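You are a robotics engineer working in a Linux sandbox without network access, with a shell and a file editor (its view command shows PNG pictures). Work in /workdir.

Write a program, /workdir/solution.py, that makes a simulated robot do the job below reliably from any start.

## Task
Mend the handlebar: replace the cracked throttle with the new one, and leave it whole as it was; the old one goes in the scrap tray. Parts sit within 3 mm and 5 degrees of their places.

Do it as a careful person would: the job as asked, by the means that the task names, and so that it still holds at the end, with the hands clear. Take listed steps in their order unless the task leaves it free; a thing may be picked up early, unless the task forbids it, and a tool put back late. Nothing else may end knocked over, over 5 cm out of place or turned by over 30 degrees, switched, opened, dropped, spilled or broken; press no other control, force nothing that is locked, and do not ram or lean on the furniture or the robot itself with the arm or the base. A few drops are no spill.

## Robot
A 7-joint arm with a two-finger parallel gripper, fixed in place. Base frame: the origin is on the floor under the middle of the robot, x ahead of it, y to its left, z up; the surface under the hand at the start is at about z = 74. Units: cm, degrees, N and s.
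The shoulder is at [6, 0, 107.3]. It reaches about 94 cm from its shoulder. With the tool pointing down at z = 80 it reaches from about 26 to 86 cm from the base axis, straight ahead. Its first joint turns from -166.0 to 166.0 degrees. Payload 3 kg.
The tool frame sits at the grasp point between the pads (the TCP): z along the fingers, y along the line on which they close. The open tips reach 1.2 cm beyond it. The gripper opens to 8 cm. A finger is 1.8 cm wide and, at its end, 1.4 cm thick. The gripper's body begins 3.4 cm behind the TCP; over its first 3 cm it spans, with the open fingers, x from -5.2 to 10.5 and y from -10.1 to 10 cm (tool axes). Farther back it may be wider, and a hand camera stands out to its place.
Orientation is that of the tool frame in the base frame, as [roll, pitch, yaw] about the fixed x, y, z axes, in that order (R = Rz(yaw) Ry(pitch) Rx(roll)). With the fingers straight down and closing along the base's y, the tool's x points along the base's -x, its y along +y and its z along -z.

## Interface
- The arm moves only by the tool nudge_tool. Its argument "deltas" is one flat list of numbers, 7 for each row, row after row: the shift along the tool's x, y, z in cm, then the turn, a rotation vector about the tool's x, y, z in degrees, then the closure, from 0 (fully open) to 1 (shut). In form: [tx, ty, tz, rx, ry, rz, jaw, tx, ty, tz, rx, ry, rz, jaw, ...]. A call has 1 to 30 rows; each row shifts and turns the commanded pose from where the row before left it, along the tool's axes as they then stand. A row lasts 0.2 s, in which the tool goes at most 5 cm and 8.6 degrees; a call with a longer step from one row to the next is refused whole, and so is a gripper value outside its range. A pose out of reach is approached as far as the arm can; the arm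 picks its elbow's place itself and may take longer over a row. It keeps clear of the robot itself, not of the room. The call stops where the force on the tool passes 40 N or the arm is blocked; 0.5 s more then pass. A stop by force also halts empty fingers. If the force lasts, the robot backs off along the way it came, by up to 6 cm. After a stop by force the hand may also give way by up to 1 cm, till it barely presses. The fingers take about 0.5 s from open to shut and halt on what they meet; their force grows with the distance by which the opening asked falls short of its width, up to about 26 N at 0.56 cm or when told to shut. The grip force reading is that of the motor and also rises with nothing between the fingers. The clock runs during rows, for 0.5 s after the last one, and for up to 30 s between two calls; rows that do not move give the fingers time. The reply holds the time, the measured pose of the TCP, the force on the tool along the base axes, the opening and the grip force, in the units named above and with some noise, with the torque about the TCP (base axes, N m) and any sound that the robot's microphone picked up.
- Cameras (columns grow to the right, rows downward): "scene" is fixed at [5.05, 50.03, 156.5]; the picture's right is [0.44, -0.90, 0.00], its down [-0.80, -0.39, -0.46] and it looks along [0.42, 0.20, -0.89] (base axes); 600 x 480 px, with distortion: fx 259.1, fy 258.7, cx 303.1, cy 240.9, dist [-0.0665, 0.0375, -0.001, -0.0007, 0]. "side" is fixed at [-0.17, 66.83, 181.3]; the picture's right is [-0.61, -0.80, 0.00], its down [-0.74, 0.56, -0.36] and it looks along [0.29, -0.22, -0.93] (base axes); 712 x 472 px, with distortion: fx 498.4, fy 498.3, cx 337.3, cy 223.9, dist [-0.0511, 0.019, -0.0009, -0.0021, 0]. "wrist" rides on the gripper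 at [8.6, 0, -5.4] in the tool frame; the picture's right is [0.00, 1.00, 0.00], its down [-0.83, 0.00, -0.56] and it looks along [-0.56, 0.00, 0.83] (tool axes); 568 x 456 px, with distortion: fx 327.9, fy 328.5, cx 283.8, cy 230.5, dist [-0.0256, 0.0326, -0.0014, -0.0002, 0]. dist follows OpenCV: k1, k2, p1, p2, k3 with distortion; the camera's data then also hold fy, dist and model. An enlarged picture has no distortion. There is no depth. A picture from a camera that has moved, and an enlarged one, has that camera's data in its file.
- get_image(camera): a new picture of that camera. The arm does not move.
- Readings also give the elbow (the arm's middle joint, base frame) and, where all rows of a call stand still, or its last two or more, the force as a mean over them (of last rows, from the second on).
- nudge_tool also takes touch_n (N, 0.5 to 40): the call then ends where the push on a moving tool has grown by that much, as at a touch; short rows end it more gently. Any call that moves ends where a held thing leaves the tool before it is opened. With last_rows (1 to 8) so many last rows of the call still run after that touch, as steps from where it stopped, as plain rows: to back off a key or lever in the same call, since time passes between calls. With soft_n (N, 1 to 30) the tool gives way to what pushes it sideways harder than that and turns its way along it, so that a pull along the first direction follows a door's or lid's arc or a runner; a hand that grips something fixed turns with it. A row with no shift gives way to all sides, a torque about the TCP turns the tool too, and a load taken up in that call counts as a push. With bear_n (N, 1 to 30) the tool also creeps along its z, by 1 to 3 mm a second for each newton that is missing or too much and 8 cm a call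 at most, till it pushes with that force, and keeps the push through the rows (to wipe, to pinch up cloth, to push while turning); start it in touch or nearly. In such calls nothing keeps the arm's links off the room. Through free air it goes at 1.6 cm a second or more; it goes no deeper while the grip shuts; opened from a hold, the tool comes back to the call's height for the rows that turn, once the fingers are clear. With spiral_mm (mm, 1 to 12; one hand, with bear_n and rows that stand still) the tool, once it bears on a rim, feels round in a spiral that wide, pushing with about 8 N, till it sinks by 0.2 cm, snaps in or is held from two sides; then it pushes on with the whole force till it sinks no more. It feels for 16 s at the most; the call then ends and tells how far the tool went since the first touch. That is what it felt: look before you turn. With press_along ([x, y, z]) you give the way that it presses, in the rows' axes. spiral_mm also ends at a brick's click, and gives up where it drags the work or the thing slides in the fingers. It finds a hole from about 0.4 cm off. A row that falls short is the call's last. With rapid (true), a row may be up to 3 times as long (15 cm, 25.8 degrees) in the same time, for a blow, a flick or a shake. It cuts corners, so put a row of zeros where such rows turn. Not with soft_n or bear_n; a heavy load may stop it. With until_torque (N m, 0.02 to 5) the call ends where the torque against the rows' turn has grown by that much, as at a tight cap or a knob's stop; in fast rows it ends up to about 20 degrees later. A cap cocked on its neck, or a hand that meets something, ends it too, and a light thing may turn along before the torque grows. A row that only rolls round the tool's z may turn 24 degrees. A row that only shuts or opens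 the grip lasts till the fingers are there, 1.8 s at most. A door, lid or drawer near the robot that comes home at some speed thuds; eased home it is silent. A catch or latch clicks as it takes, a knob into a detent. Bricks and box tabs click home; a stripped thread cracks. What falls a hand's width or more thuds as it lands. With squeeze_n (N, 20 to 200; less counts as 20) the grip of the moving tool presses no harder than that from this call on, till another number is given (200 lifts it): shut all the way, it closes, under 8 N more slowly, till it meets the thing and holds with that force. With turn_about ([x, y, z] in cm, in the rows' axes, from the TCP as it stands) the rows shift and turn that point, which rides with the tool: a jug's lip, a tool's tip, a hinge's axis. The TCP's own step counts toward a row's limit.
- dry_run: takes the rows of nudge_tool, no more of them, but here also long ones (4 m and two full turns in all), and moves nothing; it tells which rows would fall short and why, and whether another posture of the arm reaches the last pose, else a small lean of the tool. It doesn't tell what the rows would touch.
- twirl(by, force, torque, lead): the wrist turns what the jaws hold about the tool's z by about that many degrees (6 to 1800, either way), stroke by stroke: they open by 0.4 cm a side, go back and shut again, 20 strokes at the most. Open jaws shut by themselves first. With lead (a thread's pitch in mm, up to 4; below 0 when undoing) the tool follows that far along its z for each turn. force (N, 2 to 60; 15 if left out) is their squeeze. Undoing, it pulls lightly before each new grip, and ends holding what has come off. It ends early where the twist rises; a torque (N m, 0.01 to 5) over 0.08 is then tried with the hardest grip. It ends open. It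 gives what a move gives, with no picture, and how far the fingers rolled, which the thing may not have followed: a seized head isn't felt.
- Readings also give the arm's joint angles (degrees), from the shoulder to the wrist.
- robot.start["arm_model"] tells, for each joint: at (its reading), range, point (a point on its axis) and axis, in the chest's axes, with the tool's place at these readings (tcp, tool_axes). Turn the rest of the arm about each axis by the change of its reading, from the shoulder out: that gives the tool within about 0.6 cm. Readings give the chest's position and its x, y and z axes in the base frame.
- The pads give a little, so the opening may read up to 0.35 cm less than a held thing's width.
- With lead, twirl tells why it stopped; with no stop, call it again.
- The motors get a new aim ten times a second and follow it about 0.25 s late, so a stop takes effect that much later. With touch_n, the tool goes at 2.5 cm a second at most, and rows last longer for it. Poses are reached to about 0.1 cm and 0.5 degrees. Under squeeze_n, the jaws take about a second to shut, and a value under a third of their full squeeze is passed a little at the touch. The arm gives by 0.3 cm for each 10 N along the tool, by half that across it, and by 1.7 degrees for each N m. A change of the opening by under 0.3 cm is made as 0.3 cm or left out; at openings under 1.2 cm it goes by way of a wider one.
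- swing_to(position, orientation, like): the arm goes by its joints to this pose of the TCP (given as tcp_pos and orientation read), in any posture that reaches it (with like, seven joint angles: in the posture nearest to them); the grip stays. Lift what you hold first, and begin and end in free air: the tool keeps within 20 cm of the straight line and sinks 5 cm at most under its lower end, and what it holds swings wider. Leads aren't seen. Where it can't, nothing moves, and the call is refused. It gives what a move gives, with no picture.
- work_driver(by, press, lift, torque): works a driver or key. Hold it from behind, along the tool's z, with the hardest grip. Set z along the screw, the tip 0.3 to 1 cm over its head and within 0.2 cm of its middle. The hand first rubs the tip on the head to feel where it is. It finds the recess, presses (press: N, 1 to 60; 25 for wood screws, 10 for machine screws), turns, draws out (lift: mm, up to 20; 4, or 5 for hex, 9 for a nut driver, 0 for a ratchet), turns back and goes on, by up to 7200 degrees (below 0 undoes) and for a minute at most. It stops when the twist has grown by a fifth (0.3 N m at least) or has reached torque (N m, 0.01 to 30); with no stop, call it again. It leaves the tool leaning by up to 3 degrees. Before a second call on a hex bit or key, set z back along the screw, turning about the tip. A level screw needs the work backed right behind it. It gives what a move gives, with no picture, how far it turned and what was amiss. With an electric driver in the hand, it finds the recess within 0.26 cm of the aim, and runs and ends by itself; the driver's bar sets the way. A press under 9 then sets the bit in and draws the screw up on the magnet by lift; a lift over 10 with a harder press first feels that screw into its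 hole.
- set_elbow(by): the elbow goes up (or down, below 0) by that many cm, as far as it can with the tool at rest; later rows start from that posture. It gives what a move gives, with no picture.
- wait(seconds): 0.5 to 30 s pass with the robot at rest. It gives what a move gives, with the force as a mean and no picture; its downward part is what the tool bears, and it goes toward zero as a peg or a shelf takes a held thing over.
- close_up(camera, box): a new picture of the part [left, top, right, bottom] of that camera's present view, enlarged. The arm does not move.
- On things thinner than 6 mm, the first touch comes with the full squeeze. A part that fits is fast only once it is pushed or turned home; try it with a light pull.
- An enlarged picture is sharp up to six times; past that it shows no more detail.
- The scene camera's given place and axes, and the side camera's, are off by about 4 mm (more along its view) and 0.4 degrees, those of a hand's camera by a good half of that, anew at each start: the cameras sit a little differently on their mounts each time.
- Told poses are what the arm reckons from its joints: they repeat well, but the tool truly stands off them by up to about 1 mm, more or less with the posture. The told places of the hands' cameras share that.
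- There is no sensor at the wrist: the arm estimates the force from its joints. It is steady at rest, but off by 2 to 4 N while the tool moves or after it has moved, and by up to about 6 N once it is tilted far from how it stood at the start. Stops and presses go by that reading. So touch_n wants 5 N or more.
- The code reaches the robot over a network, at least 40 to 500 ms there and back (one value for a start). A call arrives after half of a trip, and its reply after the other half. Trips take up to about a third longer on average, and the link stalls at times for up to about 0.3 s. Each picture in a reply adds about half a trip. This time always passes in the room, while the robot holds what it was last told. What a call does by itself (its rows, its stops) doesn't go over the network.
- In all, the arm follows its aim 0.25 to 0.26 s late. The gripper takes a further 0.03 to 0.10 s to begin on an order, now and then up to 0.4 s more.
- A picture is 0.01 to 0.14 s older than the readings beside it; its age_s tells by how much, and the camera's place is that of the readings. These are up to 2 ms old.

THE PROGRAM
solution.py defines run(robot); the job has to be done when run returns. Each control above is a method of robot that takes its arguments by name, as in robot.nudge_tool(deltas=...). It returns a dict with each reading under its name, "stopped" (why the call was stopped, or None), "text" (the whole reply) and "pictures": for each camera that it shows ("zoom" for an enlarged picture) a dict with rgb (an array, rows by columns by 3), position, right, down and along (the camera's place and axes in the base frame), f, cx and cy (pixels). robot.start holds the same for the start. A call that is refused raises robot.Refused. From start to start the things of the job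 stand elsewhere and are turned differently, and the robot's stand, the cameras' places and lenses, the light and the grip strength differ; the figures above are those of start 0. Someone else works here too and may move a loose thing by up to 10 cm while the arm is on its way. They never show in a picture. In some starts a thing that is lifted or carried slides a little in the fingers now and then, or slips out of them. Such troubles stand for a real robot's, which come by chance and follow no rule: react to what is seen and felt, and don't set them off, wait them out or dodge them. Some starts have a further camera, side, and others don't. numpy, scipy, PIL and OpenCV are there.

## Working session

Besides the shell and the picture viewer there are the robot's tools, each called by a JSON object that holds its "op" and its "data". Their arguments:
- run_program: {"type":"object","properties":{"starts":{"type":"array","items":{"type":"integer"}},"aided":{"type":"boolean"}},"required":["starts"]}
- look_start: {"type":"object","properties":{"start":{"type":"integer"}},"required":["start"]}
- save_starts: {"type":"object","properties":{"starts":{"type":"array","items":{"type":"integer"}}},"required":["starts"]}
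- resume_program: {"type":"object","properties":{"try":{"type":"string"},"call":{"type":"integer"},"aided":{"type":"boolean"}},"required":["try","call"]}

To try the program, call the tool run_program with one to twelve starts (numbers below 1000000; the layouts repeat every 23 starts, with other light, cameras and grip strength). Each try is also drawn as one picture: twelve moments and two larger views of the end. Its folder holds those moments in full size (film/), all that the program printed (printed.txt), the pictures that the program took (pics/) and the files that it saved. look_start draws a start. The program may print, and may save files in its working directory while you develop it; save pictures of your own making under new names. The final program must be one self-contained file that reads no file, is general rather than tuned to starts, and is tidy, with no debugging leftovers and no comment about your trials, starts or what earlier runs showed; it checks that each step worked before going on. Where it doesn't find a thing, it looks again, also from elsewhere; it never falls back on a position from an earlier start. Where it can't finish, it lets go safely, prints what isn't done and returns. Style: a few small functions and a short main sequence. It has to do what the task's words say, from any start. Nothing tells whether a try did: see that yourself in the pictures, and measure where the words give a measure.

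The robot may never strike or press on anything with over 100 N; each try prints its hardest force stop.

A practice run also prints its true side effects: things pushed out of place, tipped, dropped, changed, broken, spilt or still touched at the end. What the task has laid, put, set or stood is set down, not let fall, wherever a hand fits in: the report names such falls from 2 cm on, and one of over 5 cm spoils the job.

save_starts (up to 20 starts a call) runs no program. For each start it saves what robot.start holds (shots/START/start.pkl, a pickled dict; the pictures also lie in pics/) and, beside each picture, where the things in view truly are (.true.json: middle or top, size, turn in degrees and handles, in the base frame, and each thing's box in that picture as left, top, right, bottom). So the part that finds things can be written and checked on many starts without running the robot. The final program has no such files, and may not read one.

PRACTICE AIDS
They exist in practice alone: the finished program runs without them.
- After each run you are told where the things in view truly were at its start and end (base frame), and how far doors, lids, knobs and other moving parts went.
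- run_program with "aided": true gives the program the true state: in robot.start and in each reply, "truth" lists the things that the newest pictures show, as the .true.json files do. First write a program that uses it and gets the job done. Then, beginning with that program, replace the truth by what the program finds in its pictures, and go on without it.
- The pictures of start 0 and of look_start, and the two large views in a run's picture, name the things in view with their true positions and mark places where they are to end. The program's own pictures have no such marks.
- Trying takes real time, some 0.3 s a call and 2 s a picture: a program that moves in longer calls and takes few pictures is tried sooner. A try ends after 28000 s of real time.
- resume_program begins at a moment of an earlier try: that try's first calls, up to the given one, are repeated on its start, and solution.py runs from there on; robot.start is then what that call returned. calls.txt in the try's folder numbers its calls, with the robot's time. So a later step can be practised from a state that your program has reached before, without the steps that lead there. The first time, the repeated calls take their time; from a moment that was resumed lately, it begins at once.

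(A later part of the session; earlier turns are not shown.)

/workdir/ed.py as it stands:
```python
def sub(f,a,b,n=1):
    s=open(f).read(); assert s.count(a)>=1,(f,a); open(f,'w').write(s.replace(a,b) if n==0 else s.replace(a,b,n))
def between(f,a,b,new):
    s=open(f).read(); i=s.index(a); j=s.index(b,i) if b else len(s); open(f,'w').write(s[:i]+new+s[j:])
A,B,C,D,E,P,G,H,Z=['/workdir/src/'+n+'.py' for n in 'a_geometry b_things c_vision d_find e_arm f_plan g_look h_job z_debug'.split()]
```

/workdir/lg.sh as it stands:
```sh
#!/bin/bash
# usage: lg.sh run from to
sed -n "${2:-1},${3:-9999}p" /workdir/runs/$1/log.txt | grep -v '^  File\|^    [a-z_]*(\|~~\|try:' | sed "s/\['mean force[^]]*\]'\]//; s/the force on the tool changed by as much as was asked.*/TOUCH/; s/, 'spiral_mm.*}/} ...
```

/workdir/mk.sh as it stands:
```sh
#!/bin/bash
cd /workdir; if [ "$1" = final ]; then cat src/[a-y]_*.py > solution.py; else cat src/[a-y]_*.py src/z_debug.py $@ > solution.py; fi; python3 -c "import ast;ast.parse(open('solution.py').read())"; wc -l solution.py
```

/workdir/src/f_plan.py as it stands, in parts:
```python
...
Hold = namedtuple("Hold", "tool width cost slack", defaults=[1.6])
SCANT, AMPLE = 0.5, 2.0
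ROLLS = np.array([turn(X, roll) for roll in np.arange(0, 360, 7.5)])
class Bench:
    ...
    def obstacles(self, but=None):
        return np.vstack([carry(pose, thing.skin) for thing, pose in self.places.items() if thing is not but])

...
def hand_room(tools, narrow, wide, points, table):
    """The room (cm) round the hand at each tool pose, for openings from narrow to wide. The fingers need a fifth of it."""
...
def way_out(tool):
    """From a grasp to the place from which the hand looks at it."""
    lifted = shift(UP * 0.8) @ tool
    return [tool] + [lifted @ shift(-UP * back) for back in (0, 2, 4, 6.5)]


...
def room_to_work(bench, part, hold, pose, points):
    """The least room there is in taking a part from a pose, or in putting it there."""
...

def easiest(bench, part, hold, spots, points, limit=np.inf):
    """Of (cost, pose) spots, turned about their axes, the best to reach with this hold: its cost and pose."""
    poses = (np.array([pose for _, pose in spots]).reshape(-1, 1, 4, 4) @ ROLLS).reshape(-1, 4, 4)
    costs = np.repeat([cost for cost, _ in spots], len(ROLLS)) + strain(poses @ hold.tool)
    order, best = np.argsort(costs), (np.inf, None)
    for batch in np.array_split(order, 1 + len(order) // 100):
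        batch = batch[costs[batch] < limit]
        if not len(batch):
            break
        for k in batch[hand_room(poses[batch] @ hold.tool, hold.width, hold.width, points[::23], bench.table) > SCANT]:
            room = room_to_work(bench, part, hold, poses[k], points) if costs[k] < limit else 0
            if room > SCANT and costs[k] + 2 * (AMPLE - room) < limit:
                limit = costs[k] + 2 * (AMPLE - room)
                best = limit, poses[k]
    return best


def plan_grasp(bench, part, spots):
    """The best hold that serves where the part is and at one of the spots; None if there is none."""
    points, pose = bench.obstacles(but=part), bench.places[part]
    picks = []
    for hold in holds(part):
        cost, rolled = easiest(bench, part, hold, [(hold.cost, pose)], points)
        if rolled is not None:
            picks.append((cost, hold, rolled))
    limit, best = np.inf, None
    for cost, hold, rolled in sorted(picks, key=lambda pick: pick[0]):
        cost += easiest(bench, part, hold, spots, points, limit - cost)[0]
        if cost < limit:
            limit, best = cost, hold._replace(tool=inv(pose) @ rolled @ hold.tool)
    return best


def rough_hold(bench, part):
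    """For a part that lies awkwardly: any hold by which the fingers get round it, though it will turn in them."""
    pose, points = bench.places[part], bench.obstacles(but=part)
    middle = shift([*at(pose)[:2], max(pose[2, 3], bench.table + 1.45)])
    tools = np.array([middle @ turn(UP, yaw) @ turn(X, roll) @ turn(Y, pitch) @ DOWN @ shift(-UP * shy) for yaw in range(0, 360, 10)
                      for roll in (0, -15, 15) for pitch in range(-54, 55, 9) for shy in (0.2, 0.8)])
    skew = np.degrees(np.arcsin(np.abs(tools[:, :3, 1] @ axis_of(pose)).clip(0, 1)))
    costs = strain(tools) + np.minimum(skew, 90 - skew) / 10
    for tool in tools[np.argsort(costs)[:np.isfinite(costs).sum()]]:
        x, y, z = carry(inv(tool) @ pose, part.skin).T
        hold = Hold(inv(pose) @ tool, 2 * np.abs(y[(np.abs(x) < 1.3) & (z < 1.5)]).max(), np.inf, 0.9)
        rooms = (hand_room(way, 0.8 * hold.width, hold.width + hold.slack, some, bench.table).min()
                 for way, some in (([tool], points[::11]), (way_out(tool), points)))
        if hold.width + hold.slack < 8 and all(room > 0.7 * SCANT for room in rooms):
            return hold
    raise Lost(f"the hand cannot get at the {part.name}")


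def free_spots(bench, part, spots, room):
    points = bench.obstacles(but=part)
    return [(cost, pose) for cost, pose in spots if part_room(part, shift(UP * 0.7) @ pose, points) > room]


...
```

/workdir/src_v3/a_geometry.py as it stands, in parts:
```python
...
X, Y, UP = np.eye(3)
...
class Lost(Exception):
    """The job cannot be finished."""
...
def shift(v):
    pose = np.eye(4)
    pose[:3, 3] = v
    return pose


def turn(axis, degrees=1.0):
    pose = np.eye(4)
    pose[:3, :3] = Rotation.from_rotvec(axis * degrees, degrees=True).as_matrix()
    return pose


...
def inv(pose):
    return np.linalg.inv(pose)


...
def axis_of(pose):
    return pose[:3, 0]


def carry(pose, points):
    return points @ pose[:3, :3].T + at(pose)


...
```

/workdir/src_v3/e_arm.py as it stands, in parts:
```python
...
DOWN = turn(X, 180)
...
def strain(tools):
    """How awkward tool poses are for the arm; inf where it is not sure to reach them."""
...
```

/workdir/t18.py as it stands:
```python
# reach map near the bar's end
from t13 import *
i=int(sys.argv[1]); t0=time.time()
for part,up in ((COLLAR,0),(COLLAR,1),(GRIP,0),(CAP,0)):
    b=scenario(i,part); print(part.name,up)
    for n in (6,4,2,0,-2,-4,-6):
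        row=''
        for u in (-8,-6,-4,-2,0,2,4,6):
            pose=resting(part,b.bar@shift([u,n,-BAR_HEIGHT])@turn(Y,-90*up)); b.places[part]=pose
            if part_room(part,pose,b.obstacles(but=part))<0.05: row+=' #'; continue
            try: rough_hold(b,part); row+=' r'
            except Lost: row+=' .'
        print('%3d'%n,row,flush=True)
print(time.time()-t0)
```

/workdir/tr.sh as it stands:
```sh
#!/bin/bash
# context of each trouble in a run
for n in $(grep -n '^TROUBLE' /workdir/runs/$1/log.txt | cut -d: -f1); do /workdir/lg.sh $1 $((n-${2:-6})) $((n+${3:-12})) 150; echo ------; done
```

```bash
cd /workdir && ./tr.sh 034_start2 7 3 | head -30; ./lg.sh 034_start9 303 316 170; ./lg.sh 034_start9 336 362 170
```

```text
  #193 462s tcp [13.   -4.32 -3.21] err [ 0.04 -0.    0.01] F [3. 3. 1.] op 5.18 0.1  
check_part spacer collar
    seen spacer collar [ 8.45 -6.24 -9.79] ax[0.03 0.02 1.  ] score 0.00 truth err [-4.59 -2.31 -0.02]
  #195 464s tcp [11.31 -4.9  -5.06] err [-0.11  0.08  0.02] F [ 3.  1. -0.] op 5.18 0.1  
  #196 467s tcp [ 8.99 -6.07 -8.91] err [ 0.04 -0.05 -0.06] F [3. 2. 1.] op 5.18 0.1 {'touch_n': 8} 
  #197 468s tcp [ 8.99 -6.07 -8.91] err [ 0.03 -0.05 -0.06] F [2. 2. 1.] op 0.0 25.5  
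  #198 470s tcp [ 8.99 -6.07 -8.91] err [ 0.03 -0.05 -0.06] F [2. 2. 0.] op 5.18 0.1  
TROUBLE the fingers have not closed on the spacer collar
get_clear
  #199 472s tcp [13.05 -4.38 -3.33] err [ 0.07 -0.03 -0.05] F [ 2.  1. -1.] op 5.18 0.1  
survey spacer collar
------
pick_up half grip 
  #240 488s tcp [ 3.88 -5.34  6.12] err [0. 0. 0.] F [-2. -0. -2.] op 4.84 0.1  
  #241 492s tcp [ 6.84  0.56 -1.42] err [-0.01  0.03 -0.01] F [-1. -1. -2.] op 4.84 0.1  
check_part half grip
    seen half grip [ 3.71  0.45 -8.85] ax[1.   0.04 0.  ] score 1.00 truth err [-0.24  0.03  0.05]
  #243 493s tcp [ 6.47  0.59 -3.77] err [0.04 0.02 0.03] F [-1. -2. -1.] op 4.84 0.0  
  #244 496s tcp [ 5.76  0.57 -8.59] err [ 0.01  0.03 -0.05] F [-1. -1. -2.] op 4.84 0.0 {'touch_n': 8} 
  #245 497s tcp [ 5.76  0.56 -8.59] err [ 0.01  0.02 -0.05] F [-1. -1. -2.] op 3.64 0.1  
  #246 498s tcp [ 5.76  0.56 -8.58] err [ 0.01  0.02 -0.04] F [-1. -1. -1.] op 2.34 18.9  ['stopped in row 3: the held thing left the tool; the commanded pose is now the 
  #247 500s tcp [ 5.77  0.57 -8.57] err [ 0.01  0.03 -0.03] F [-1. -1. -1.] op 2.83 5.1  
  #248 501s tcp [ 6.08  0.6  -5.81] err [-0.02  0.05 -0.04] F [-0. -2. -2.] op 2.73 0.1  ['stopped in row 5: the held thing left the tool; the commanded pose is now the m
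TROUBLE stopped in row 5: the held thing left the tool; the commanded pose is now the measured one
get_clear
  #249 503s tcp [ 6.4   0.52 -3.01] err [-0.01 -0.08  0.03] F [-1. -1. -2.] op 2.73 0.1  
pick_up half grip 
  #268 560s tcp [ 4.47 -5.72  6.14] err [-0.01 -0.06 -0.03] F [-1. -1. -1.] op 4.73 0.1  
  #269 564s tcp [ 7.49  0.13 -1.48] err [-0.04 -0.03 -0.04] F [-2. -2. -2.] op 4.73 0.1  
check_part half grip
    seen half grip [ 4.37  0.03 -8.83] ax[1.   0.04 0.01] score 1.00 truth err [-0.21 -0.04  0.07]
  #271 565s tcp [ 7.04  0.09 -3.75] err [-0.06 -0.04  0.03] F [-1. -1. -0.] op 4.73 0.0  
  #272 568s tcp [ 6.49  0.03 -8.62] err [ 0.07 -0.08 -0.1 ] F [-1. -2. -2.] op 4.73 0.1 {'touch_n': 8} 
  #273 569s tcp [ 6.5   0.03 -8.61] err [ 0.07 -0.07 -0.09] F [-1. -2. -2.] op 3.54 0.0  
  #274 570s tcp [ 6.5   0.03 -8.59] err [ 0.07 -0.07 -0.07] F [-1. -1. -1.] op 2.47 4.1  ['stopped in row 3: the held thing left the tool; the commanded pose is now the m
  #275 572s tcp [ 6.5   0.03 -8.6 ] err [ 0.07 -0.07 -0.08] F [-1. -1. -2.] op 2.81 5.2  
  #276 574s tcp [ 6.82  0.03 -5.78] err [ 0.06 -0.09 -0.03] F [-1. -2. -2.] op 2.81 5.5  
  #277 578s tcp [6.89 0.03 2.74] err [ 0.04  0.03 -0.06] F [-2. -1. -1.] op 2.81 6.1  
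check_hold
      true in tool [-1.86  0.03  0.67] 48.0 90
    held half grip in tool [-2.23  0.05  0.53] ax [ 0.98 -0.   -0.18] at [ 4.61 -0.03  2.61] ax[1.   0.   0.01] score 0.99 truth err [-0.34 -0.02  0.21]
slide_on 
  #279 579s tcp [7.04 0.05 0.1 ] err [-0.05 -0.   -0.01] F [-1. -2. -1.] op 2.81 6.1  
  #280 580s tcp [6.13 0.04 0.12] err [ 0.04 -0.01  0.01] F [-1. -1. -1.] op 2.81 5.3  
  #281 586s tcp [3.46 0.1  0.21] err [0.03 0.06 0.09] F [-1. -2. -2.] op 3.12 19.7  
  #282 587s tcp [3.48 0.04 0.18] err [ 0.06 -0.01  0.06] F [-1. -1. -1.] op 3.09 31.6  
  #283 589s tcp [-0.41  0.05  0.29] err [0.31 0.   0.17] F [ 4.  0. -2.] op 3.09 31.5 {'touch_n': 15} 
  #284 592s tcp [-1.31  0.05  0.32] err [1.27 0.01 0.2 ] F [ 1. -1. -1.] op 3.09 31.4 {'touch_n': 10} ['stopped in row 11: TOUCH
let_go
  #285 593s tcp [-1.32  0.07  0.2 ] err [-0.01  0.02 -0.12] F [-1. -1. -1.] op 4.81 0.1  
  #286 595s tcp [-0.13  0.02  7.36] err [ 0.05 -0.03 -0.16] F [-1. -1. -0.] op 4.81 0.1  
check_part half grip
    seen half grip [-3.32  0.02  0.16] ax[ 1.   -0.    0.01] score 0.94 truth err [-0.14 -0.07  0.16]
```

```bash
cd /workdir && grep -n MOVED runs/034_*/log.txt | cut -c1-170; python3 - <<'EOF'
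from ed import *
between(P,"def rough_hold(","def free_spots(",'''def rough_hold(bench, part):
    """For a part that lies awkwardly: any hold by which the fingers get round it, though it will turn in them."""
    pose, points = bench.places[part], bench.obstacles(but=part)
    turns = np.array([turn(UP, yaw) @ turn(X, roll) @ turn(Y, pitch) @ DOWN @ shift(-UP * shy) for yaw in range(0, 360, 10)
                      for roll in (0, -15, 15) for pitch in range(-54, 55, 9) for shy in (0.2, 0.8)])
    skew = np.degrees(np.arcsin(np.abs(turns[:, :3, 1] @ axis_of(pose)).clip(0, 1)))
    for along in (0, part.outer - 1, part.inner + 1):
        tools = shift(np.maximum(carry(pose, X * along), [-np.inf, -np.inf, bench.table + 1.45])) @ turns
        for k in promising(bench, tools, strain(tools) + np.minimum(skew, 90 - skew) / 10, 1.4, points, 0.7 * SCANT):
            x, y, z = carry(inv(tools[k]) @ pose, part.skin).T
            width = 2 * np.abs(y[(np.abs(x) < 1.3) & (z < 1.5)]).max()
            clear = hand_room(tools[k:k + 1], 8, 8, carry(pose, part.skin), -99)[0] > 0
            if clear and width < 7.1 and hand_room(way_out(tools[k]), 0.8 * width, width + 0.9, points, bench.table).min() > 0.7 * SCANT:
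                return Hold(inv(pose) @ tools[k], width, np.inf, 0.9)
    raise Lost(f"the hand cannot get at the {part.name}")


''')
between(P,"def easiest(","def plan_grasp(",'''def promising(bench, tools, costs, width, points, room):
    """The numbers of the tool poses at which a quick look finds room for the hand, the cheapest first."""
    order = np.argsort(costs)[:np.isfinite(costs).sum()]
    for first in range(0, len(order), 100):
        batch = order[first:first + 100]
        yield from batch[hand_room(tools[batch], width, width, points[::23], bench.table) > room]


def easiest(bench, part, hold, spots, points, limit=np.inf):
    """Of (cost, pose) spots, turned about their axes, the best to reach with this hold: its cost and pose."""
    poses = (np.array([pose for _, pose in spots]).reshape(-1, 1, 4, 4) @ ROLLS).reshape(-1, 4, 4)
    costs, best = np.repeat([cost for cost, _ in spots], len(ROLLS)) + strain(poses @ hold.tool), (np.inf, None)
    for k in promising(bench, poses @ hold.tool, np.where(costs < limit, costs, np.inf), hold.width, points, SCANT):
        if costs[k] >= limit:
            break
        room = room_to_work(bench, part, hold, poses[k], points)
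        if room > SCANT and costs[k] + 2 * (AMPLE - room) < limit:
            limit = costs[k] + 2 * (AMPLE - room)
            best = limit, poses[k]
    return best


''')
EOF
export OMP_NUM_THREADS=1; (python3 t18.py 21 > o1.txt 2>&1 & python3 t18.py 15 > o2.txt 2>&1; wait); paste o1.txt o2.txt;  (python3 t13.py 0 2 > o1.txt 2>&1 & python3 t13.py 3 20 > o2.txt 2>&1; wait); cat o1.txt o2.txt
```

```text
runs/034_start2/log.txt:240:      MOVED spacer collar between 192 193  [ 8.58 -6.26 -9.78] [13.04 -3.93 -9.78] 139.0 139.0 180
runs/034_start9/log.txt:414:      MOVED bar end cap between 335 336  [-9.21 -4.77 -9.09] [-8.5  -3.08 -9.09] 19.0 34.0 180
spacer collar 0	spacer collar 0
  6  r r r r r r r r	  6  r r r r r r r r
  4  . . r r r r r r	  4  r r r r r r r r
  2  . . . . r r r r	  2  . . . . r r r r
  0  . . . . r r r r	  0  . . . . r r r r
 -2  . r r r r r r r	 -2  . r r . r r r r
 -4  r r r r r r r r	 -4  r r r r r r r r
 -6  r r r r r r r r	 -6  r r r r r r r r
spacer collar 1	spacer collar 1
  6  . r r r r r r r	  6  r r r r r r r r
  4  . . . r r r r r	  4  . r r r r r r r
  2  . . . . . r r r	  2  . . . . . r r r
  0  . . . . . r r r	  0  . . . . . r r r
 -2  . . . . . r r r	 -2  . . . . . r r r
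 -4  . r r r r r r r	 -4  . . r r r r r r
 -6  r r r r r r r r	 -6  r r r r r r r r
half grip 0	half grip 0
  6  . . r r r r r r	  6  r r r r r r r r
  4  . r r r r r r r	  4  r r r r r r r r
  2  . . . . r r r r	  2  . . . . r r r r
  0  . . . . r r r r	  0  . . . . r r r r
 -2  . . r r r r r r	 -2  . . . r r r r r
 -4  r r r r r r r r	 -4  . r r r r r r r
 -6  r r r r r r r r	 -6  r r r r r r r r
bar end cap 0	bar end cap 0
  6  r r r r r r r r	  6  r r r r r r r r
  4  . . r r r r r r	  4  . r r r r r r r
  2  . . . . . r r r	  2  . . . . . r r r
  0  . . . . . r r r	  0  . . . . . r r r
 -2  . . . . . r r r	 -2  . . . . . r r r
 -4  r r r r r r r r	 -4  r . r r r r r r
 -6  r r r r r r r r	 -6  r r r r r r r r
47.828327894210815	56.96821308135986
layout 0
    end cap 4,0,11>16,-3,6 r2.0 | n_empty 1
   alf grip 5,-0,11>8,-0,11>8,-0,6>10,-5,6 r1.6 | n_empty 1
   r collar 3,0,11>6,-6,6 r1.2 | n_empty 1
   throttle 5,0,11>16,0,11>16,-0,9>16,-7,9>-19,-16,9>-19,-16,10>-30,-16,10 r2.0 | n_empty 1
   throttle -10,-10,7>1,-10,7>1,-10,6>1,-12,6>16,-16,6>16,-16,6 r1.9 | n_empty 1
   throttle 17,-16,5>23,-16,5>23,-16,7>23,-0,7>8,-0,7>8,0,13 r2.0 | n_empty 1
   r collar 6,-6,6>6,-6,7>9,-0,7>9,0,13>6,0,13 r1.9 | n_empty 1
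   alf grip 10,-5,6>8,-0,6>8,0,13 r1.6 | n_empty 1
    end cap 16,-3,6>16,-3,6>10,-0,6>10,0,13>7,0,13 r2.0 | n_empty 1
   11s
layout 2
    end cap 4,0,11>10,0,11>10,-0,6>10,-9,6>19,-21,6>19,-21,6 r2.0 | n_empty 1
   alf grip 5,0,11>8,0,11>8,-0,6>8,-8,6>13,-19,6 r1.6 | n_empty 1
   r collar 3,0,11>9,0,11>9,-0,6>9,-7,6>9,-18,6>9,-18,6 r2.0 | n_empty 1
   throttle 7,0,11>7,-0,6>7,7,6>-9,7,6>-9,7,10>-12,7,10 r1.4 | n_empty 1
   throttle -4,-13,6>-1,-13,6>-1,-13,6>10,-5,6>10,-0,6>10,0,13 r1.7 | n_empty 3
   r collar 9,-18,6>9,-18,6>9,-7,6>9,-0,6>9,0,13>6,0,13 r2.0 | n_empty 1
   alf grip 13,-19,6>8,-8,6>8,-0,6>8,0,13 r1.6 | n_empty 1
    end cap 19,-21,6>19,-21,6>10,-9,6>10,-0,6>10,0,13>7,0,13 r2.0 | n_empty 1
   10s
layout 3
    end cap 4,-0,11>10,-0,11>10,-0,6>21,-5,6>21,-5,6 r2.0 | n_empty 1
   alf grip 5,-0,11>8,-0,11>8,-0,6>8,-6,6 r2.0 | n_empty 1
   r collar 3,-0,11>9,-0,11>9,-0,6>17,-3,6>17,-5,6>17,-5,7 r2.0 | n_empty 1
   throttle 5,-0,11>5,-0,9>5,-15,9>-30,-15,9>-30,-15,10 r1.8 | n_empty 1
   throttle -6,-8,7>10,-14,6 r2.0 | n_empty 2
   throttle 11,-14,5>8,-0,13 r2.0 | n_empty 1
   r collar 17,-5,7>17,-5,6>17,-3,6>9,-0,6>9,-0,13>6,-0,13 r2.0 | n_empty 1
   alf grip 8,-6,6>8,-0,6>8,-0,13 r2.0 | n_empty 1
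    end cap 21,-5,6>21,-5,6>10,-0,6>10,-0,13>7,-0,13 r2.0 | n_empty 1
   10s
layout 20
    end cap 4,-0,11>10,-0,11>10,-0,6>22,-11,6>22,-11,6 r2.0 | n_empty 1
   alf grip 5,-0,11>8,-0,11>8,-0,6>15,-7,6>15,-11,6 r1.6 | n_empty 1
   r collar 3,-0,11>9,-0,11>9,-0,6>11,-7,6>11,-11,6>11,-11,6 r1.8 | n_empty 1
   throttle 5,-0,11>8,-0,11>8,-0,9>8,-7,9>-31,-16,9>-31,-16,10 r1.8 | n_empty 1
   throttle -5,-12,6>6,-12,6>6,-7,6>8,-0,6>8,-0,13 r1.4 | n_empty 1
   r collar 11,-11,6>11,-11,6>11,-7,6>9,-0,6>9,-0,13>6,-0,13 r1.8 | n_empty 1
   alf grip 15,-11,6>15,-7,6>8,-0,6>8,-0,13 r1.6 | n_empty 1
    end cap 22,-11,6>22,-11,6>10,-0,6>10,-0,13>7,-0,13 r2.0 | n_empty 1
   8s
```

```bash
cd /workdir && ./mk.sh
```

```text
1311 solution.py
```

{"op": "run_program", "data": {"starts": [40,20,31,9,15,44,45,46,47,48,49,50], "aided": true}}

```text
start 40: the program ran to its end; ended at 417 s after 176 calls; force stops 0; side effects: none; picture: runs/035_start40/film.png
truly, at the start (base frame, cm): new throttle middle [51.2, 30.9, 77.3], turned -51.0 degrees; spacer collar middle [64.2, 44.2, 84.5], turned 45.0 degrees; half grip middle [67.0, 41.3, 84.5], turned 135.0 degrees; bar end cap middle [69.5, 38.8, 84.5], turned 135.0 degrees; cracked throttle middle [61.4, 46.9, 84.5], turned -45.0 degrees; scrap tray top [36.8, 49.6, 74.4], turned -45.0 degrees
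truly, at the end (base frame, cm): new throttle middle [61.4, 47.0, 84.5], turned 45.0 degrees; spacer collar middle [64.1, 44.2, 84.5], turned -135.0 degrees; half grip middle [67.0, 41.3, 84.5], turned 45.0 degrees; bar end cap middle [69.5, 38.8, 84.5], turned -135.0 degrees; cracked throttle middle [36.7, 49.0, 76.5], turned 125.0 degrees; scrap tray top [36.8, 49.6, 74.4], turned -45.0 degrees; scrap tray middle [36.8, 49.6, 75.5], turned -45.0 degrees; parts rest middle [58.2, 22.0, 75.0], turned -51.0 degrees

start 20: the program ran to its end; ended at 398 s after 176 calls; force stops 0; side effects: none; picture: runs/035_start20/film.png
truly, at the start (base frame, cm): new throttle middle [57.2, 34.4, 77.3], turned -42.0 degrees; spacer collar middle [64.2, 44.2, 84.5], turned 45.0 degrees; half grip middle [67.0, 41.3, 84.5], turned 135.0 degrees; bar end cap middle [69.5, 38.8, 84.5], turned 135.0 degrees; cracked throttle middle [61.4, 46.9, 84.5], turned -45.0 degrees; scrap tray top [36.8, 49.6, 74.4], turned -45.0 degrees; parts rest middle [65.5, 26.8, 75.0], turned -42.0 degrees
truly, at the end (base frame, cm): new throttle middle [61.4, 47.0, 84.5], turned 45.0 degrees; spacer collar middle [64.1, 44.2, 84.5], turned -135.0 degrees; half grip middle [67.0, 41.4, 84.5], turned 45.0 degrees; bar end cap middle [69.5, 38.8, 84.5], turned -135.0 degrees; cracked throttle middle [36.6, 48.9, 76.5], turned 89.0 degrees; scrap tray top [36.8, 49.6, 74.4], turned -45.0 degrees; scrap tray middle [36.8, 49.6, 75.5], turned -45.0 degrees; parts rest middle [65.5, 26.8, 75.0], turned -42.0 degrees

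start 31: the program ran to its end; ended at 507 s after 218 calls; force stops 0; side effects: none; picture: runs/035_start31/film.png
truly, at the start (base frame, cm): new throttle middle [37.9, 35.7, 77.3], turned -40.0 degrees; spacer collar middle [57.1, 44.2, 84.5], turned 45.0 degrees; half grip middle [59.9, 41.3, 84.5], turned 135.0 degrees; bar end cap middle [62.5, 38.8, 84.5], turned 135.0 degrees; cracked throttle middle [54.3, 46.9, 84.5], turned -45.0 degrees; scrap tray top [47.9, 49.6, 74.4], turned -48.0 degrees; parts rest middle [46.6, 28.5, 75.0], turned -40.0 degrees; scrap tray middle [47.9, 49.6, 75.5], turned -48.0 degrees
truly, at the end (base frame, cm): new throttle middle [54.3, 47.0, 84.5], turned -135.0 degrees; spacer collar middle [57.1, 44.2, 84.5], turned 45.0 degrees; half grip middle [59.9, 41.3, 84.5], turned 45.0 degrees; bar end cap middle [62.5, 38.8, 84.5], turned 45.0 degrees; cracked throttle middle [51.4, 48.6, 76.5], turned 149.0 degrees; scrap tray top [47.9, 49.6, 74.4], turned -48.0 degrees; scrap tray middle [47.9, 49.6, 75.5], turned -48.0 degrees; parts rest middle [46.7, 28.6, 75.0], turned -40.0 degrees; leaflet middle [79.8, 60.5, 87.3], turned -48.0 degrees
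Going over it again: the cracked throttle is not where it was
Going over it again: stopped in row 30: the held thing left the tool; the commanded pose is now the measured one

start 9: the program ran to its end; ended at 381 s after 170 calls; force stops 0; side effects: none; picture: runs/035_start9/film.png
truly, at the start (base frame, cm): new throttle middle [37.3, 17.5, 77.3], turned -41.0 degrees; spacer collar middle [53.6, 26.5, 84.5], turned 45.0 degrees; half grip middle [56.4, 23.6, 84.5], turned 135.0 degrees; bar end cap middle [58.9, 21.1, 84.5], turned 135.0 degrees; cracked throttle middle [50.8, 29.3, 84.5], turned -45.0 degrees; scrap tray top [53.6, 31.8, 74.4], turned 155.0 degrees
truly, at the end (base frame, cm): new throttle middle [50.8, 29.3, 84.5], turned -135.0 degrees; spacer collar middle [53.5, 26.5, 84.5], turned 45.0 degrees; half grip middle [56.4, 23.7, 84.5], turned -135.0 degrees; bar end cap middle [58.9, 21.1, 84.5], turned -135.0 degrees; cracked throttle middle [53.5, 31.6, 76.5], turned 167.0 degrees; scrap tray top [53.6, 31.8, 74.4], turned 155.0 degrees; scrap tray middle [53.6, 31.8, 75.5], turned 155.0 degrees; parts rest middle [45.9, 10.1, 75.0], turned -41.0 degrees; leaflet middle [73.5, 45.5, 87.3], turned -47.0 degrees

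start 15: the program ran to its end; ended at 412 s after 177 calls; force stops 0; side effects: none; picture: runs/035_start15/film.png
truly, at the start (base frame, cm): new throttle middle [35.5, 37.8, 77.3], turned -36.0 degrees; spacer collar middle [50.0, 44.2, 84.5], turned 45.0 degrees; half grip middle [52.9, 41.3, 84.5], turned 135.0 degrees; bar end cap middle [55.4, 38.8, 84.5], turned 135.0 degrees; cracked throttle middle [47.2, 46.9, 84.5], turned -45.0 degrees; scrap tray top [22.7, 49.6, 74.4], turned -45.0 degrees; scrap tray middle [22.7, 49.6, 75.5], turned -45.0 degrees
truly, at the end (base frame, cm): new throttle middle [47.2, 47.0, 84.5], turned -135.0 degrees; spacer collar middle [50.0, 44.2, 84.5], turned 45.0 degrees; half grip middle [52.8, 41.4, 84.5], turned -135.0 degrees; bar end cap middle [55.4, 38.8, 84.5], turned 45.0 degrees; cracked throttle middle [22.3, 48.9, 76.5], turned 52.0 degrees; scrap tray top [22.7, 49.6, 74.4], turned -45.0 degrees; scrap tray middle [22.7, 49.6, 75.5], turned -45.0 degrees; parts rest middle [44.6, 31.1, 75.0], turned -36.0 degrees
Going over it again: stopped in row 12: the held thing left the tool; the commanded pose is now the measured one

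start 44: the program ran to its end; ended at 430 s after 171 calls; force stops 0; side effects: none; picture: runs/035_start44/film.png
truly, at the start (base frame, cm): new throttle middle [40.9, 31.2, 77.3], turned -35.0 degrees; spacer collar middle [57.1, 44.2, 84.5], turned 45.0 degrees; half grip middle [59.9, 41.3, 84.5], turned 135.0 degrees; bar end cap middle [62.5, 38.8, 84.5], turned 135.0 degrees; cracked throttle middle [54.3, 46.9, 84.5], turned -45.0 degrees; scrap tray top [29.8, 49.6, 74.4], turned -45.0 degrees; scrap tray middle [29.8, 49.6, 75.5], turned -45.0 degrees
truly, at the end (base frame, cm): new throttle middle [54.3, 47.0, 84.5], turned 45.0 degrees; spacer collar middle [57.1, 44.2, 84.5], turned 45.0 degrees; half grip middle [59.9, 41.3, 84.5], turned 45.0 degrees; bar end cap middle [62.5, 38.8, 84.5], turned 45.0 degrees; cracked throttle middle [29.8, 49.0, 76.5], turned 97.0 degrees; scrap tray top [29.8, 49.6, 74.4], turned -45.0 degrees; scrap tray middle [29.8, 49.6, 75.5], turned -45.0 degrees; parts rest middle [50.4, 24.9, 75.0], turned -34.0 degrees

start 45: the program ran to its end; ended at 555 s after 236 calls; force stops 0; side effects: none; picture: runs/035_start45/film.png
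truly, at the start (base frame, cm): new throttle middle [69.0, -9.0, 77.3], turned -105.0 degrees; spacer collar middle [76.6, -9.1, 84.5], turned 0.0 degrees; half grip middle [76.6, -13.1, 84.5], turned 90.0 degrees; bar end cap middle [76.6, -16.7, 84.5], turned 90.0 degrees; cracked throttle middle [76.6, -5.2, 84.5], turned -90.0 degrees; scrap tray top [61.1, 14.0, 74.4], turned -90.0 degrees; scrap tray middle [61.1, 14.0, 75.5], turned -90.0 degrees
truly, at the end (base frame, cm): new throttle middle [76.6, -5.2, 84.5], turned 180.0 degrees; spacer collar middle [76.6, -9.1, 84.5], turned -180.0 degrees; half grip middle [76.6, -13.1, 84.5], turned 0.0 degrees; bar end cap middle [76.6, -16.7, 84.5], turned 180.0 degrees; cracked throttle middle [61.2, 13.4, 76.5], turned 123.0 degrees; scrap tray top [61.1, 14.0, 74.4], turned -90.0 degrees; scrap tray middle [61.1, 14.0, 75.5], turned -90.0 degrees; parts rest middle [65.9, -19.9, 75.0], turned -105.0 degrees
Going over it again: stopped in row 5: the held thing left the tool; the commanded pose is now the measured one
Going over it again: the spacer collar is not where it was

start 46: the program ran to its end; ended at 415 s after 182 calls; force stops 0; side effects: none; picture: runs/035_start46/film.png
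truly, at the start (base frame, cm): new throttle middle [37.6, 42.0, 77.3], turned -29.0 degrees; spacer collar middle [46.5, 47.7, 84.5], turned 45.0 degrees; half grip middle [49.3, 44.9, 84.5], turned 135.0 degrees; bar end cap middle [51.8, 42.3, 84.5], turned 135.0 degrees; cracked throttle middle [43.7, 50.5, 84.5], turned -45.0 degrees; scrap tray top [19.2, 53.1, 74.4], turned -45.0 degrees; scrap tray middle [19.2, 53.1, 75.5], turned -45.0 degrees
truly, at the end (base frame, cm): new throttle middle [43.7, 50.5, 84.5], turned 44.0 degrees; spacer collar middle [46.5, 47.7, 84.5], turned 45.0 degrees; half grip middle [49.3, 44.9, 84.5], turned 45.0 degrees; bar end cap middle [51.8, 42.3, 84.5], turned 45.0 degrees; cracked throttle middle [18.9, 52.5, 76.5], turned 75.0 degrees; scrap tray top [19.2, 53.1, 74.4], turned -45.0 degrees; scrap tray middle [19.2, 53.1, 75.5], turned -45.0 degrees; parts rest middle [47.6, 36.6, 75.0], turned -29.0 degrees

start 47: the program ran to its end; ended at 407 s after 169 calls; force stops 0; side effects: none; picture: runs/035_start47/film.png
truly, at the start (base frame, cm): new throttle middle [48.9, -31.3, 77.3], turned -128.0 degrees; spacer collar middle [51.2, -50.0, 84.5], turned -45.0 degrees; half grip middle [48.4, -52.9, 84.5], turned 45.0 degrees; bar end cap middle [45.9, -55.4, 84.5], turned 45.0 degrees; cracked throttle middle [54.0, -47.2, 84.5], turned -135.0 degrees; scrap tray top [59.7, -48.8, 74.4], turned -72.0 degrees; parts rest middle [41.9, -40.1, 75.0], turned -128.0 degrees
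truly, at the end (base frame, cm): new throttle middle [54.0, -47.2, 84.5], turned 137.0 degrees; spacer collar middle [51.3, -50.0, 84.5], turned 135.0 degrees; half grip middle [48.4, -52.8, 84.5], turned 135.0 degrees; bar end cap middle [45.9, -55.4, 84.5], turned -45.0 degrees; cracked throttle middle [60.4, -52.3, 76.5], turned 62.0 degrees; scrap tray top [59.7, -48.8, 74.4], turned -72.0 degrees; scrap tray middle [59.7, -48.8, 75.5], turned -72.0 degrees; parts rest middle [42.0, -40.3, 75.0], turned -128.0 degrees; leaflet middle [71.1, -71.4, 87.3], turned -136.0 degrees

start 48: the program ran to its end; ended at 432 s after 187 calls; force stops 0; side effects: none; picture: runs/035_start48/film.png
truly, at the start (base frame, cm): new throttle middle [45.9, 16.9, 77.3], turned -65.0 degrees; spacer collar middle [53.6, 26.5, 84.5], turned 45.0 degrees; half grip middle [56.4, 23.6, 84.5], turned 135.0 degrees; bar end cap middle [58.9, 21.1, 84.5], turned 135.0 degrees; cracked throttle middle [50.8, 29.3, 84.5], turned -45.0 degrees; scrap tray top [52.7, 32.7, 74.4], turned 101.0 degrees; blue plug middle [3.2, 66.3, 74.6], turned -45.0 degrees
truly, at the end (base frame, cm): new throttle middle [50.8, 29.3, 84.5], turned -135.0 degrees; spacer collar middle [53.5, 26.5, 84.5], turned -135.0 degrees; half grip middle [56.4, 23.7, 84.5], turned -135.0 degrees; bar end cap middle [58.9, 21.1, 84.5], turned 45.0 degrees; cracked throttle middle [52.8, 32.8, 76.5], turned -126.0 degrees; scrap tray top [52.7, 32.7, 74.4], turned 101.0 degrees; scrap tray middle [52.7, 32.7, 75.5], turned 101.0 degrees; parts rest middle [50.5, 6.6, 75.0], turned -65.0 degrees; leaflet middle [77.7, 46.0, 87.3], turned -45.0 degrees

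start 49: the program ran to its end; ended at 408 s after 188 calls; force stops 0; side effects: none; picture: runs/035_start49/film.png
truly, at the start (base frame, cm): new throttle middle [59.1, 37.4, 77.3], turned -37.0 degrees; spacer collar middle [64.2, 44.2, 84.5], turned 45.0 degrees; half grip middle [67.0, 41.3, 84.5], turned 135.0 degrees; bar end cap middle [69.5, 38.8, 84.5], turned 135.0 degrees; cracked throttle middle [61.4, 46.9, 84.5], turned -45.0 degrees; scrap tray top [36.8, 49.6, 74.4], turned -45.0 degrees; scrap tray middle [36.8, 49.6, 75.5], turned -45.0 degrees
truly, at the end (base frame, cm): new throttle middle [61.4, 47.0, 84.5], turned -135.0 degrees; spacer collar middle [64.1, 44.2, 84.5], turned -135.0 degrees; half grip middle [67.0, 41.3, 84.5], turned 45.0 degrees; bar end cap middle [69.5, 38.8, 84.5], turned 45.0 degrees; cracked throttle middle [36.4, 49.3, 76.5], turned 78.0 degrees; scrap tray top [36.8, 49.6, 74.4], turned -45.0 degrees; scrap tray middle [36.8, 49.6, 75.5], turned -45.0 degrees; parts rest middle [68.2, 30.6, 75.0], turned -37.0 degrees

start 50: the program ran to its end; ended at 544 s after 214 calls; force stops 0; side effects: none; picture: runs/035_start50/film.png
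truly, at the start (base frame, cm): new throttle middle [51.5, -41.4, 77.3], turned -122.0 degrees; spacer collar middle [54.8, -53.6, 84.5], turned -45.0 degrees; half grip middle [51.9, -56.4, 84.5], turned 45.0 degrees; bar end cap middle [49.4, -58.9, 84.5], turned 45.0 degrees; cracked throttle middle [57.5, -50.8, 84.5], turned -135.0 degrees; scrap tray top [60.2, -26.2, 74.4], turned -135.0 degrees; scrap tray middle [60.2, -26.2, 75.5], turned -135.0 degrees
truly, at the end (base frame, cm): new throttle middle [57.6, -50.8, 84.5], turned 135.0 degrees; spacer collar middle [54.8, -53.5, 84.5], turned -45.0 degrees; half grip middle [51.9, -56.4, 84.5], turned -45.0 degrees; bar end cap middle [49.4, -58.9, 84.5], turned 135.0 degrees; cracked throttle middle [59.7, -25.7, 76.5], turned 7.0 degrees; scrap tray top [60.2, -26.2, 74.4], turned -135.0 degrees; scrap tray middle [60.2, -26.2, 75.5], turned -135.0 degrees; parts rest middle [45.4, -51.0, 75.0], turned -122.0 degrees
Going over it again: the half grip has missed the bar
```

```bash
cd /workdir && ./tr.sh 035_start50 9 26 | cut -c1-150;  ./tr.sh 035_start45 4 2 | cut -c1-150; ls runs/035_start44/pics | tr '\n' ' ' | cut -c1-600
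```

```text
  #145 346s tcp [ 8.55 -5.93 -3.95] err [ 0.14 -0.02 -0.03] F [ 0.  1. -2.] op 2.83 5.0  
  #146 351s tcp [ 9.77 -0.01  2.82] err [-0.03  0.03  0.02] F [ 2.  2. -2.] op 2.83 5.1  
check_hold
      true in tool [-2.03  0.01  0.55] 40.0 93
    held half grip in tool [-2.14 -0.02  0.41] ax [ 1.   -0.    0.03] at [7.63 0.07 2.41] ax[ 1.    0.   -0.03] score 0.89 truth err [-0.11  0.01  0.1
slide_on 
  #148 354s tcp [ 7.   -0.17  0.46] err [ 0.07 -0.09 -0.01] F [ 0.  1. -1.] op 2.83 5.9  
  #149 355s tcp [5.76 0.   0.47] err [-0.17  0.08 -0.  ] F [ 1.  2. -1.] op 2.83 4.6  
  #150 361s tcp [ 3.32 -0.04  0.51] err [ 0.26 -0.04  0.04] F [ 4. -1. -1.] op 2.81 4.3  
TROUBLE the half grip has missed the bar
get_clear
  #151 363s tcp [ 6.87 -0.06  0.44] err [-0.06 -0.02 -0.06] F [-1.  1.  1.] op 2.83 5.0  
lay_down
  #152 371s tcp [19.89 -1.43 -4.41] err [-0.1   0.03  0.06] F [-0.  2. -1.] op 2.83 5.2  
  #153 377s tcp [ 13.78 -13.92  -3.53] err [-0.21  0.09 -0.03] F [ 2.  1. -2.] op 2.83 5.2  
  #154 382s tcp [ 13.92 -14.    -8.11] err [-0.08 -0.    0.89] F [1. 1. 1.] op 2.83 5.3 {'touch_n': 6} ['stopped in row 18: TOUCH
let_go
  #155 383s tcp [ 13.89 -13.99  -8.12] err [-0.02  0.01 -0.01] F [1. 2. 0.] op 4.83 0.0  
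  #156 385s tcp [ 13.73 -14.83  -0.89] err [ 0.04  0.02 -0.02] F [ 0. -0.  1.] op 4.83 0.2  
survey half grip
  #157 389s tcp [-13.86 -12.06  24.2 ] err [ 0.14 -0.06  0.2 ] F [ 1.  1. -2.] op 4.83 0.0  
  #159 392s tcp [  2.02 -16.61  22.52] err [ 0.04  0.05 -0.09] F [2. 0. 2.] op 4.83 0.1  
  #161 396s tcp [ 6.93 -7.97 19.3 ] err [-0.04  0.   -0.01] F [0. 1. 1.] op 4.83 0.0  
find_part half grip  
  #163 406s tcp [ 18.16 -14.43   6.57] err [-0.04  0.01 -0.05] F [-1.  0. -1.] op 4.83 0.1  
  #165 410s tcp [ 13.78 -20.28   6.19] err [ 0.   -0.03  0.01] F [0. 1. 2.] op 4.83 0.1  
    seen half grip [ 13.75 -14.5   -8.88] ax[ 1. -0.  0.] score 1.00 truth err [-0.06  0.02  0.04]
    bar [ 49.62 -58.77  84.54] [-0.71 -0.71 -0.  ] cam [ 0.27 -0.08 -0.66] [-0.06  0.02  0.07] [('parts rest', '[ -2.59  -8.35 -10.57] ax[0.97 0.22 0.
pick_up half grip 
  #167 413s tcp [ 13.78 -20.27   6.19] err [-0.01  0.01 -0.  ] F [-0.  1.  1.] op 4.83 0.1  
  #168 417s tcp [ 13.74 -15.44  -1.3 ] err [ 0.   -0.05  0.04] F [-0.  0. -2.] op 4.83 0.0  
check_part half grip
    seen half grip [ 13.75 -14.47  -8.86] ax[ 1.   -0.    0.01] score 1.00 truth err [-0.06  0.05  0.06]
  #170 419s tcp [ 13.64 -14.93  -3.87] err [-0.05  0.1  -0.08] F [-0. -0.  1.] op 4.83 0.1  
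  #171 422s tcp [ 13.8  -14.53  -8.56] err [ 0.05 -0.02  0.  ] F [0. 2. 0.] op 4.83 0.1 {'touch_n': 8} 
  #172 424s tcp [ 13.78 -14.52  -8.54] err [ 0.04 -0.01  0.02] F [0. 2. 0.] op 3.61 0.0  
------
  #124 287s tcp [  7.55 -11.72  -6.76] err [-0.07 -0.05 -0.03] F [-1.  0.  0.] op 3.49 23.6  
  #125 289s tcp [  7.57 -11.75  -4.  ] err [-0.06 -0.09 -0.07] F [-0.  0.  0.] op 3.49 23.4  
  #126 296s tcp [8.52 0.01 2.85] err [-0.04  0.01  0.05] F [-1.  1. -2.] op 3.49 24.0  
  #127 298s tcp [5.56 0.03 2.8 ] err [-0.    0.03 -0.  ] F [ 0.  1. -1.] op 0.0 18.6  ['heard: thud', 'stopped in row 5: the held thing left the tool;
TROUBLE stopped in row 5: the held thing left the tool; the commanded pose is now the measured one
get_clear
let_go
------
let_go
  #157 361s tcp [ 0.34 -0.03  0.66] err [0. 0. 0.] F [-1.  1.  1.] op 5.12 0.0  
  #158 363s tcp [-0.74 -0.04  7.87] err [-0.02  0.04  0.  ] F [-1.  1. -1.] op 5.12 0.0  
check_part spacer collar
TROUBLE the spacer collar is not where it was
    seen spacer collar [-0.01  0.04 -0.08] ax[ 1.   -0.01  0.  ] score 0.49 truth err [-0.13  0.07 -0.15]
get_clear
------
000_scene.json 000_scene.png 000_side.json 000_side.png 000_wrist.json 000_wrist.png 003_wrist.json 003_wrist.png 006_wrist.json 006_wrist.png 008_wrist.json 008_wrist.png 011_wrist.json 011_wrist.png 014_wrist.json 014_wrist.png 016_wrist.json 016_wrist.png 019_wrist.json 019_wrist.png 021_wrist.json 021_wrist.png 024_wrist.json 024_wrist.png 029_wrist.json 029_wrist.png 038_wrist.json 038_wrist.png 046_wrist.json 046_wrist.png 050_wrist.json 050_wrist.png 059_wrist.json 059_wrist.png 066_wrist.json 066_wrist.png 070_wrist.json 070_wrist.png 080_wrist.json 080_wrist.png 087_wrist.json 087_wri
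```

```bash
cd /workdir && n=$(grep -n '^TROUBLE' runs/035_start45/log.txt | tail -1 | cut -d: -f1); ./lg.sh 035_start45 $((n-22)) $((n+26)) 175; cat mont.py; grep -n -A1 'check_hold\|check_part' runs/035_start44/log.txt | grep -c .; ls runs/035_start44/pics | grep wrist.png | tr '\n' ' '
```

```text
  #144 336s tcp [ 5.36  0.06 -8.41] err [-0.03  0.   -0.02] F [-1.  1.  0.] op 5.12 0.0 {'touch_n': 8} 
  #145 337s tcp [ 5.37  0.05 -8.4 ] err [-0.02 -0.01 -0.01] F [-1.  1.  0.] op 3.51 23.4  
  #146 339s tcp [ 5.75 -0.22 -5.67] err [-0.   -0.02 -0.03] F [-1.  1. -1.] op 3.51 23.9  
  #147 343s tcp [5.69 0.   2.83] err [0.07 0.04 0.03] F [-1.  1. -1.] op 3.51 23.7  
check_hold
      true in tool [-0.37 -0.01  0.55] -174.0 90
    held spacer collar in tool [-0.44 -0.02  0.73] ax [0.99 0.   0.16] at [5.13 0.11 2.19] ax[ 0.94  0.04 -0.33] score 0.92 truth err [-0.1   0.03 -0.15]
  #149 345s tcp [ 5.57 -0.04  3.35] err [ 0.04 -0.01  0.06] F [-1.  0. -1.] op 3.51 23.8  
check_hold
      true in tool [-0.44 -0.01  0.53] -120.0 70
    held spacer collar in tool [-0.46 -0.06  0.67] ax [0.99 0.   0.16] at [5.22 0.02 2.61] ax[1.   0.   0.01] score 0.94 truth err [-0.    0.05 -0.14]
slide_on 
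  #151 348s tcp [ 2.49 -0.11  0.71] err [-0.06 -0.05 -0.03] F [-2.  1.  1.] op 3.51 24.4  
  #152 349s tcp [1.5  0.05 0.67] err [-0.05  0.11 -0.06] F [-2.  1. -1.] op 3.51 23.9  
  #153 355s tcp [ 0.34 -0.02  0.65] err [-1.16 -0.07 -0.03] F [-0.  1. -0.] op 3.51 24.2 {'bear_n': 10} ['the tool went since the first touch: [0.01, 0.01, 0.0]', 'stopped in 
  #154 356s tcp [ 0.36 -0.03  0.66] err [ 0.02 -0.01  0.01] F [0. 1. 0.] op 3.51 23.8  
  #155 358s tcp [ 0.34 -0.03  0.66] err [ 7.01 -0.01  0.01] F [ 1. -1.  0.] op 3.51 24.3 {'touch_n': 15} ['stopped in row 4: TOUCH
  #156 360s tcp [ 0.34 -0.03  0.66] err [ 4.44 -0.   -0.  ] F [0. 1. 0.] op 3.51 23.9 {'touch_n': 10} ['stopped in row 5: TOUCH
let_go
  #157 361s tcp [ 0.34 -0.03  0.66] err [0. 0. 0.] F [-1.  1.  1.] op 5.12 0.0  
  #158 363s tcp [-0.74 -0.04  7.87] err [-0.02  0.04  0.  ] F [-1.  1. -1.] op 5.12 0.0  
check_part spacer collar
TROUBLE the spacer collar is not where it was
    seen spacer collar [-0.01  0.04 -0.08] ax[ 1.   -0.01  0.  ] score 0.49 truth err [-0.13  0.07 -0.15]
get_clear
  #160 366s tcp [-1.82 -0.05 15.  ] err [-0.03  0.05 -0.08] F [-2.  1. -2.] op 5.12 0.0  
survey spacer collar
  #161 370s tcp [-13.95 -12.03  24.09] err [ 0.05 -0.03  0.09] F [-1.  1. -1.] op 5.12 0.1  
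  #163 373s tcp [  2.19 -16.57  22.58] err [ 0.03  0.01 -0.02] F [-2.  1.  0.] op 5.12 0.1  
  #165 378s tcp [ 7.14 -7.92 19.32] err [ 0.09  0.03 -0.03] F [-1.  1. -1.] op 5.12 0.1  
find_part spacer collar  
  #167 388s tcp [ 4.41  0.03 15.63] err [-0.03 -0.02 -0.11] F [-1.  1. -0.] op 5.12 0.1  
  #169 393s tcp [ 0.15 -5.7  15.38] err [ 0.02 -0.01  0.1 ] F [-1.  2. -0.] op 5.12 0.0  
    seen spacer collar [ 0.04 -0.01  0.14] ax[ 0.99 -0.13  0.07] score 0.66 truth err [-0.07  0.02  0.08]
    bar [ 76.62 -16.48  84.63] [ 0. -1.  0.] cam [ 0.12  0.11 -0.21] [ 0.    0.09 -0.01] [('parts rest', '[  3.49 -10.72 -10.6 ] ax[ 0.97 -0.26 -0.  ]'), ('scrap tray', '[-30.
pick_up spacer collar 
  #171 395s tcp [ 0.16 -5.7  15.37] err [ 0.01 -0.   -0.01] F [-1.  1. -0.] op 5.12 0.1  
  #172 399s tcp [-0.23 -0.9   7.63] err [-0.04  0.07 -0.05] F [0. 1. 0.] op 5.12 0.1  
check_part spacer collar
    seen spacer collar [-0.02  0.    0.14] ax[ 0.99 -0.13  0.07] score 0.64 truth err [-0.14  0.03  0.08]
  #174 401s tcp [-0.03 -0.66  5.29] err [ 0.02 -0.04  0.07] F [-1.  1. -0.] op 5.12 0.0  
  #175 404s tcp [ 0.31 -0.12  0.39] err [ 0.01 -0.03 -0.08] F [-0.  1. -0.] op 5.12 0.1 {'touch_n': 8} 
  #176 406s tcp [ 0.33 -0.09  0.44] err [ 0.03 -0.   -0.03] F [ 1.  3. -1.] op 3.61 24.2  
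  #177 408s tcp [ 2.53 -0.14  0.42] err [ 0.01 -0.05 -0.05] F [-0.  0. -1.] op 3.61 24.0  
  #178 410s tcp [ 5.58 -0.05  2.79] err [ 0.02 -0.05 -0.01] F [-1.  1. -0.] op 3.61 24.3  
check_hold
      true in tool [-0.25 -0.02  0.34] -136.0 77
    held spacer collar in tool [-0.29 -0.1   0.41] ax [1.   0.   0.01] at [5.28 0.06 2.37] ax[ 1.   -0.   -0.01] score 0.78 truth err [-0.04  0.08 -0.07]
slide_on 
import sys,cv2,numpy as np
def mont(files,out,cols=3,w=600,labels=None):
    ims=[]
    for k,f in enumerate(files):
        im=cv2.imread(f) if isinstance(f,str) else f
        if im is None: im=np.zeros((480,600,3),np.uint8)
        h=int(w*0.8)
        s=min(w/im.shape[1],h/im.shape[0])
        im=cv2.resize(im,None,fx=s,fy=s,interpolation=cv2.INTER_AREA if s<1 else cv2.INTER_CUBIC)
        c=np.zeros((h,w,3),np.uint8); c[:im.shape[0],:im.shape[1]]=im[:h,:w]
        cv2.putText(c,labels[k] if labels else (f[-32:] if isinstance(f,str) else str(k)),(4,14),0,0.5,(0,255,255),1)
        ims.append(c)
    while len(ims)%cols: ims.append(np.zeros_like(ims[0]))
    cv2.imwrite(out,np.vstack([np.hstack(ims[i:i+cols]) for i in range(0,len(ims),cols)]))
if __name__=='__main__':
    mont(sys.argv[4:],sys.argv[1],int(sys.argv[2]),int(sys.argv[3]))
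71
000_wrist.png 003_wrist.png 006_wrist.png 008_wrist.png 011_wrist.png 014_wrist.png 016_wrist.png 019_wrist.png 021_wrist.png 024_wrist.png 029_wrist.png 038_wrist.png 046_wrist.png 050_wrist.png 059_wrist.png 066_wrist.png 070_wrist.png 080_wrist.png 087_wrist.png 091_wrist.png 101_wrist.png 108_wrist.png 111_wrist.png 121_wrist.png 131_wrist.png 135_wrist.png 143_wrist.png 153_wrist.png 156_wrist.png 167_wrist.png 177_wrist.png 180_wrist.png 188_wrist.png 194_wrist.png 198_wrist.png 200_wrist.png 202_wrist.png 205_wrist.png 207_wrist.png 
```

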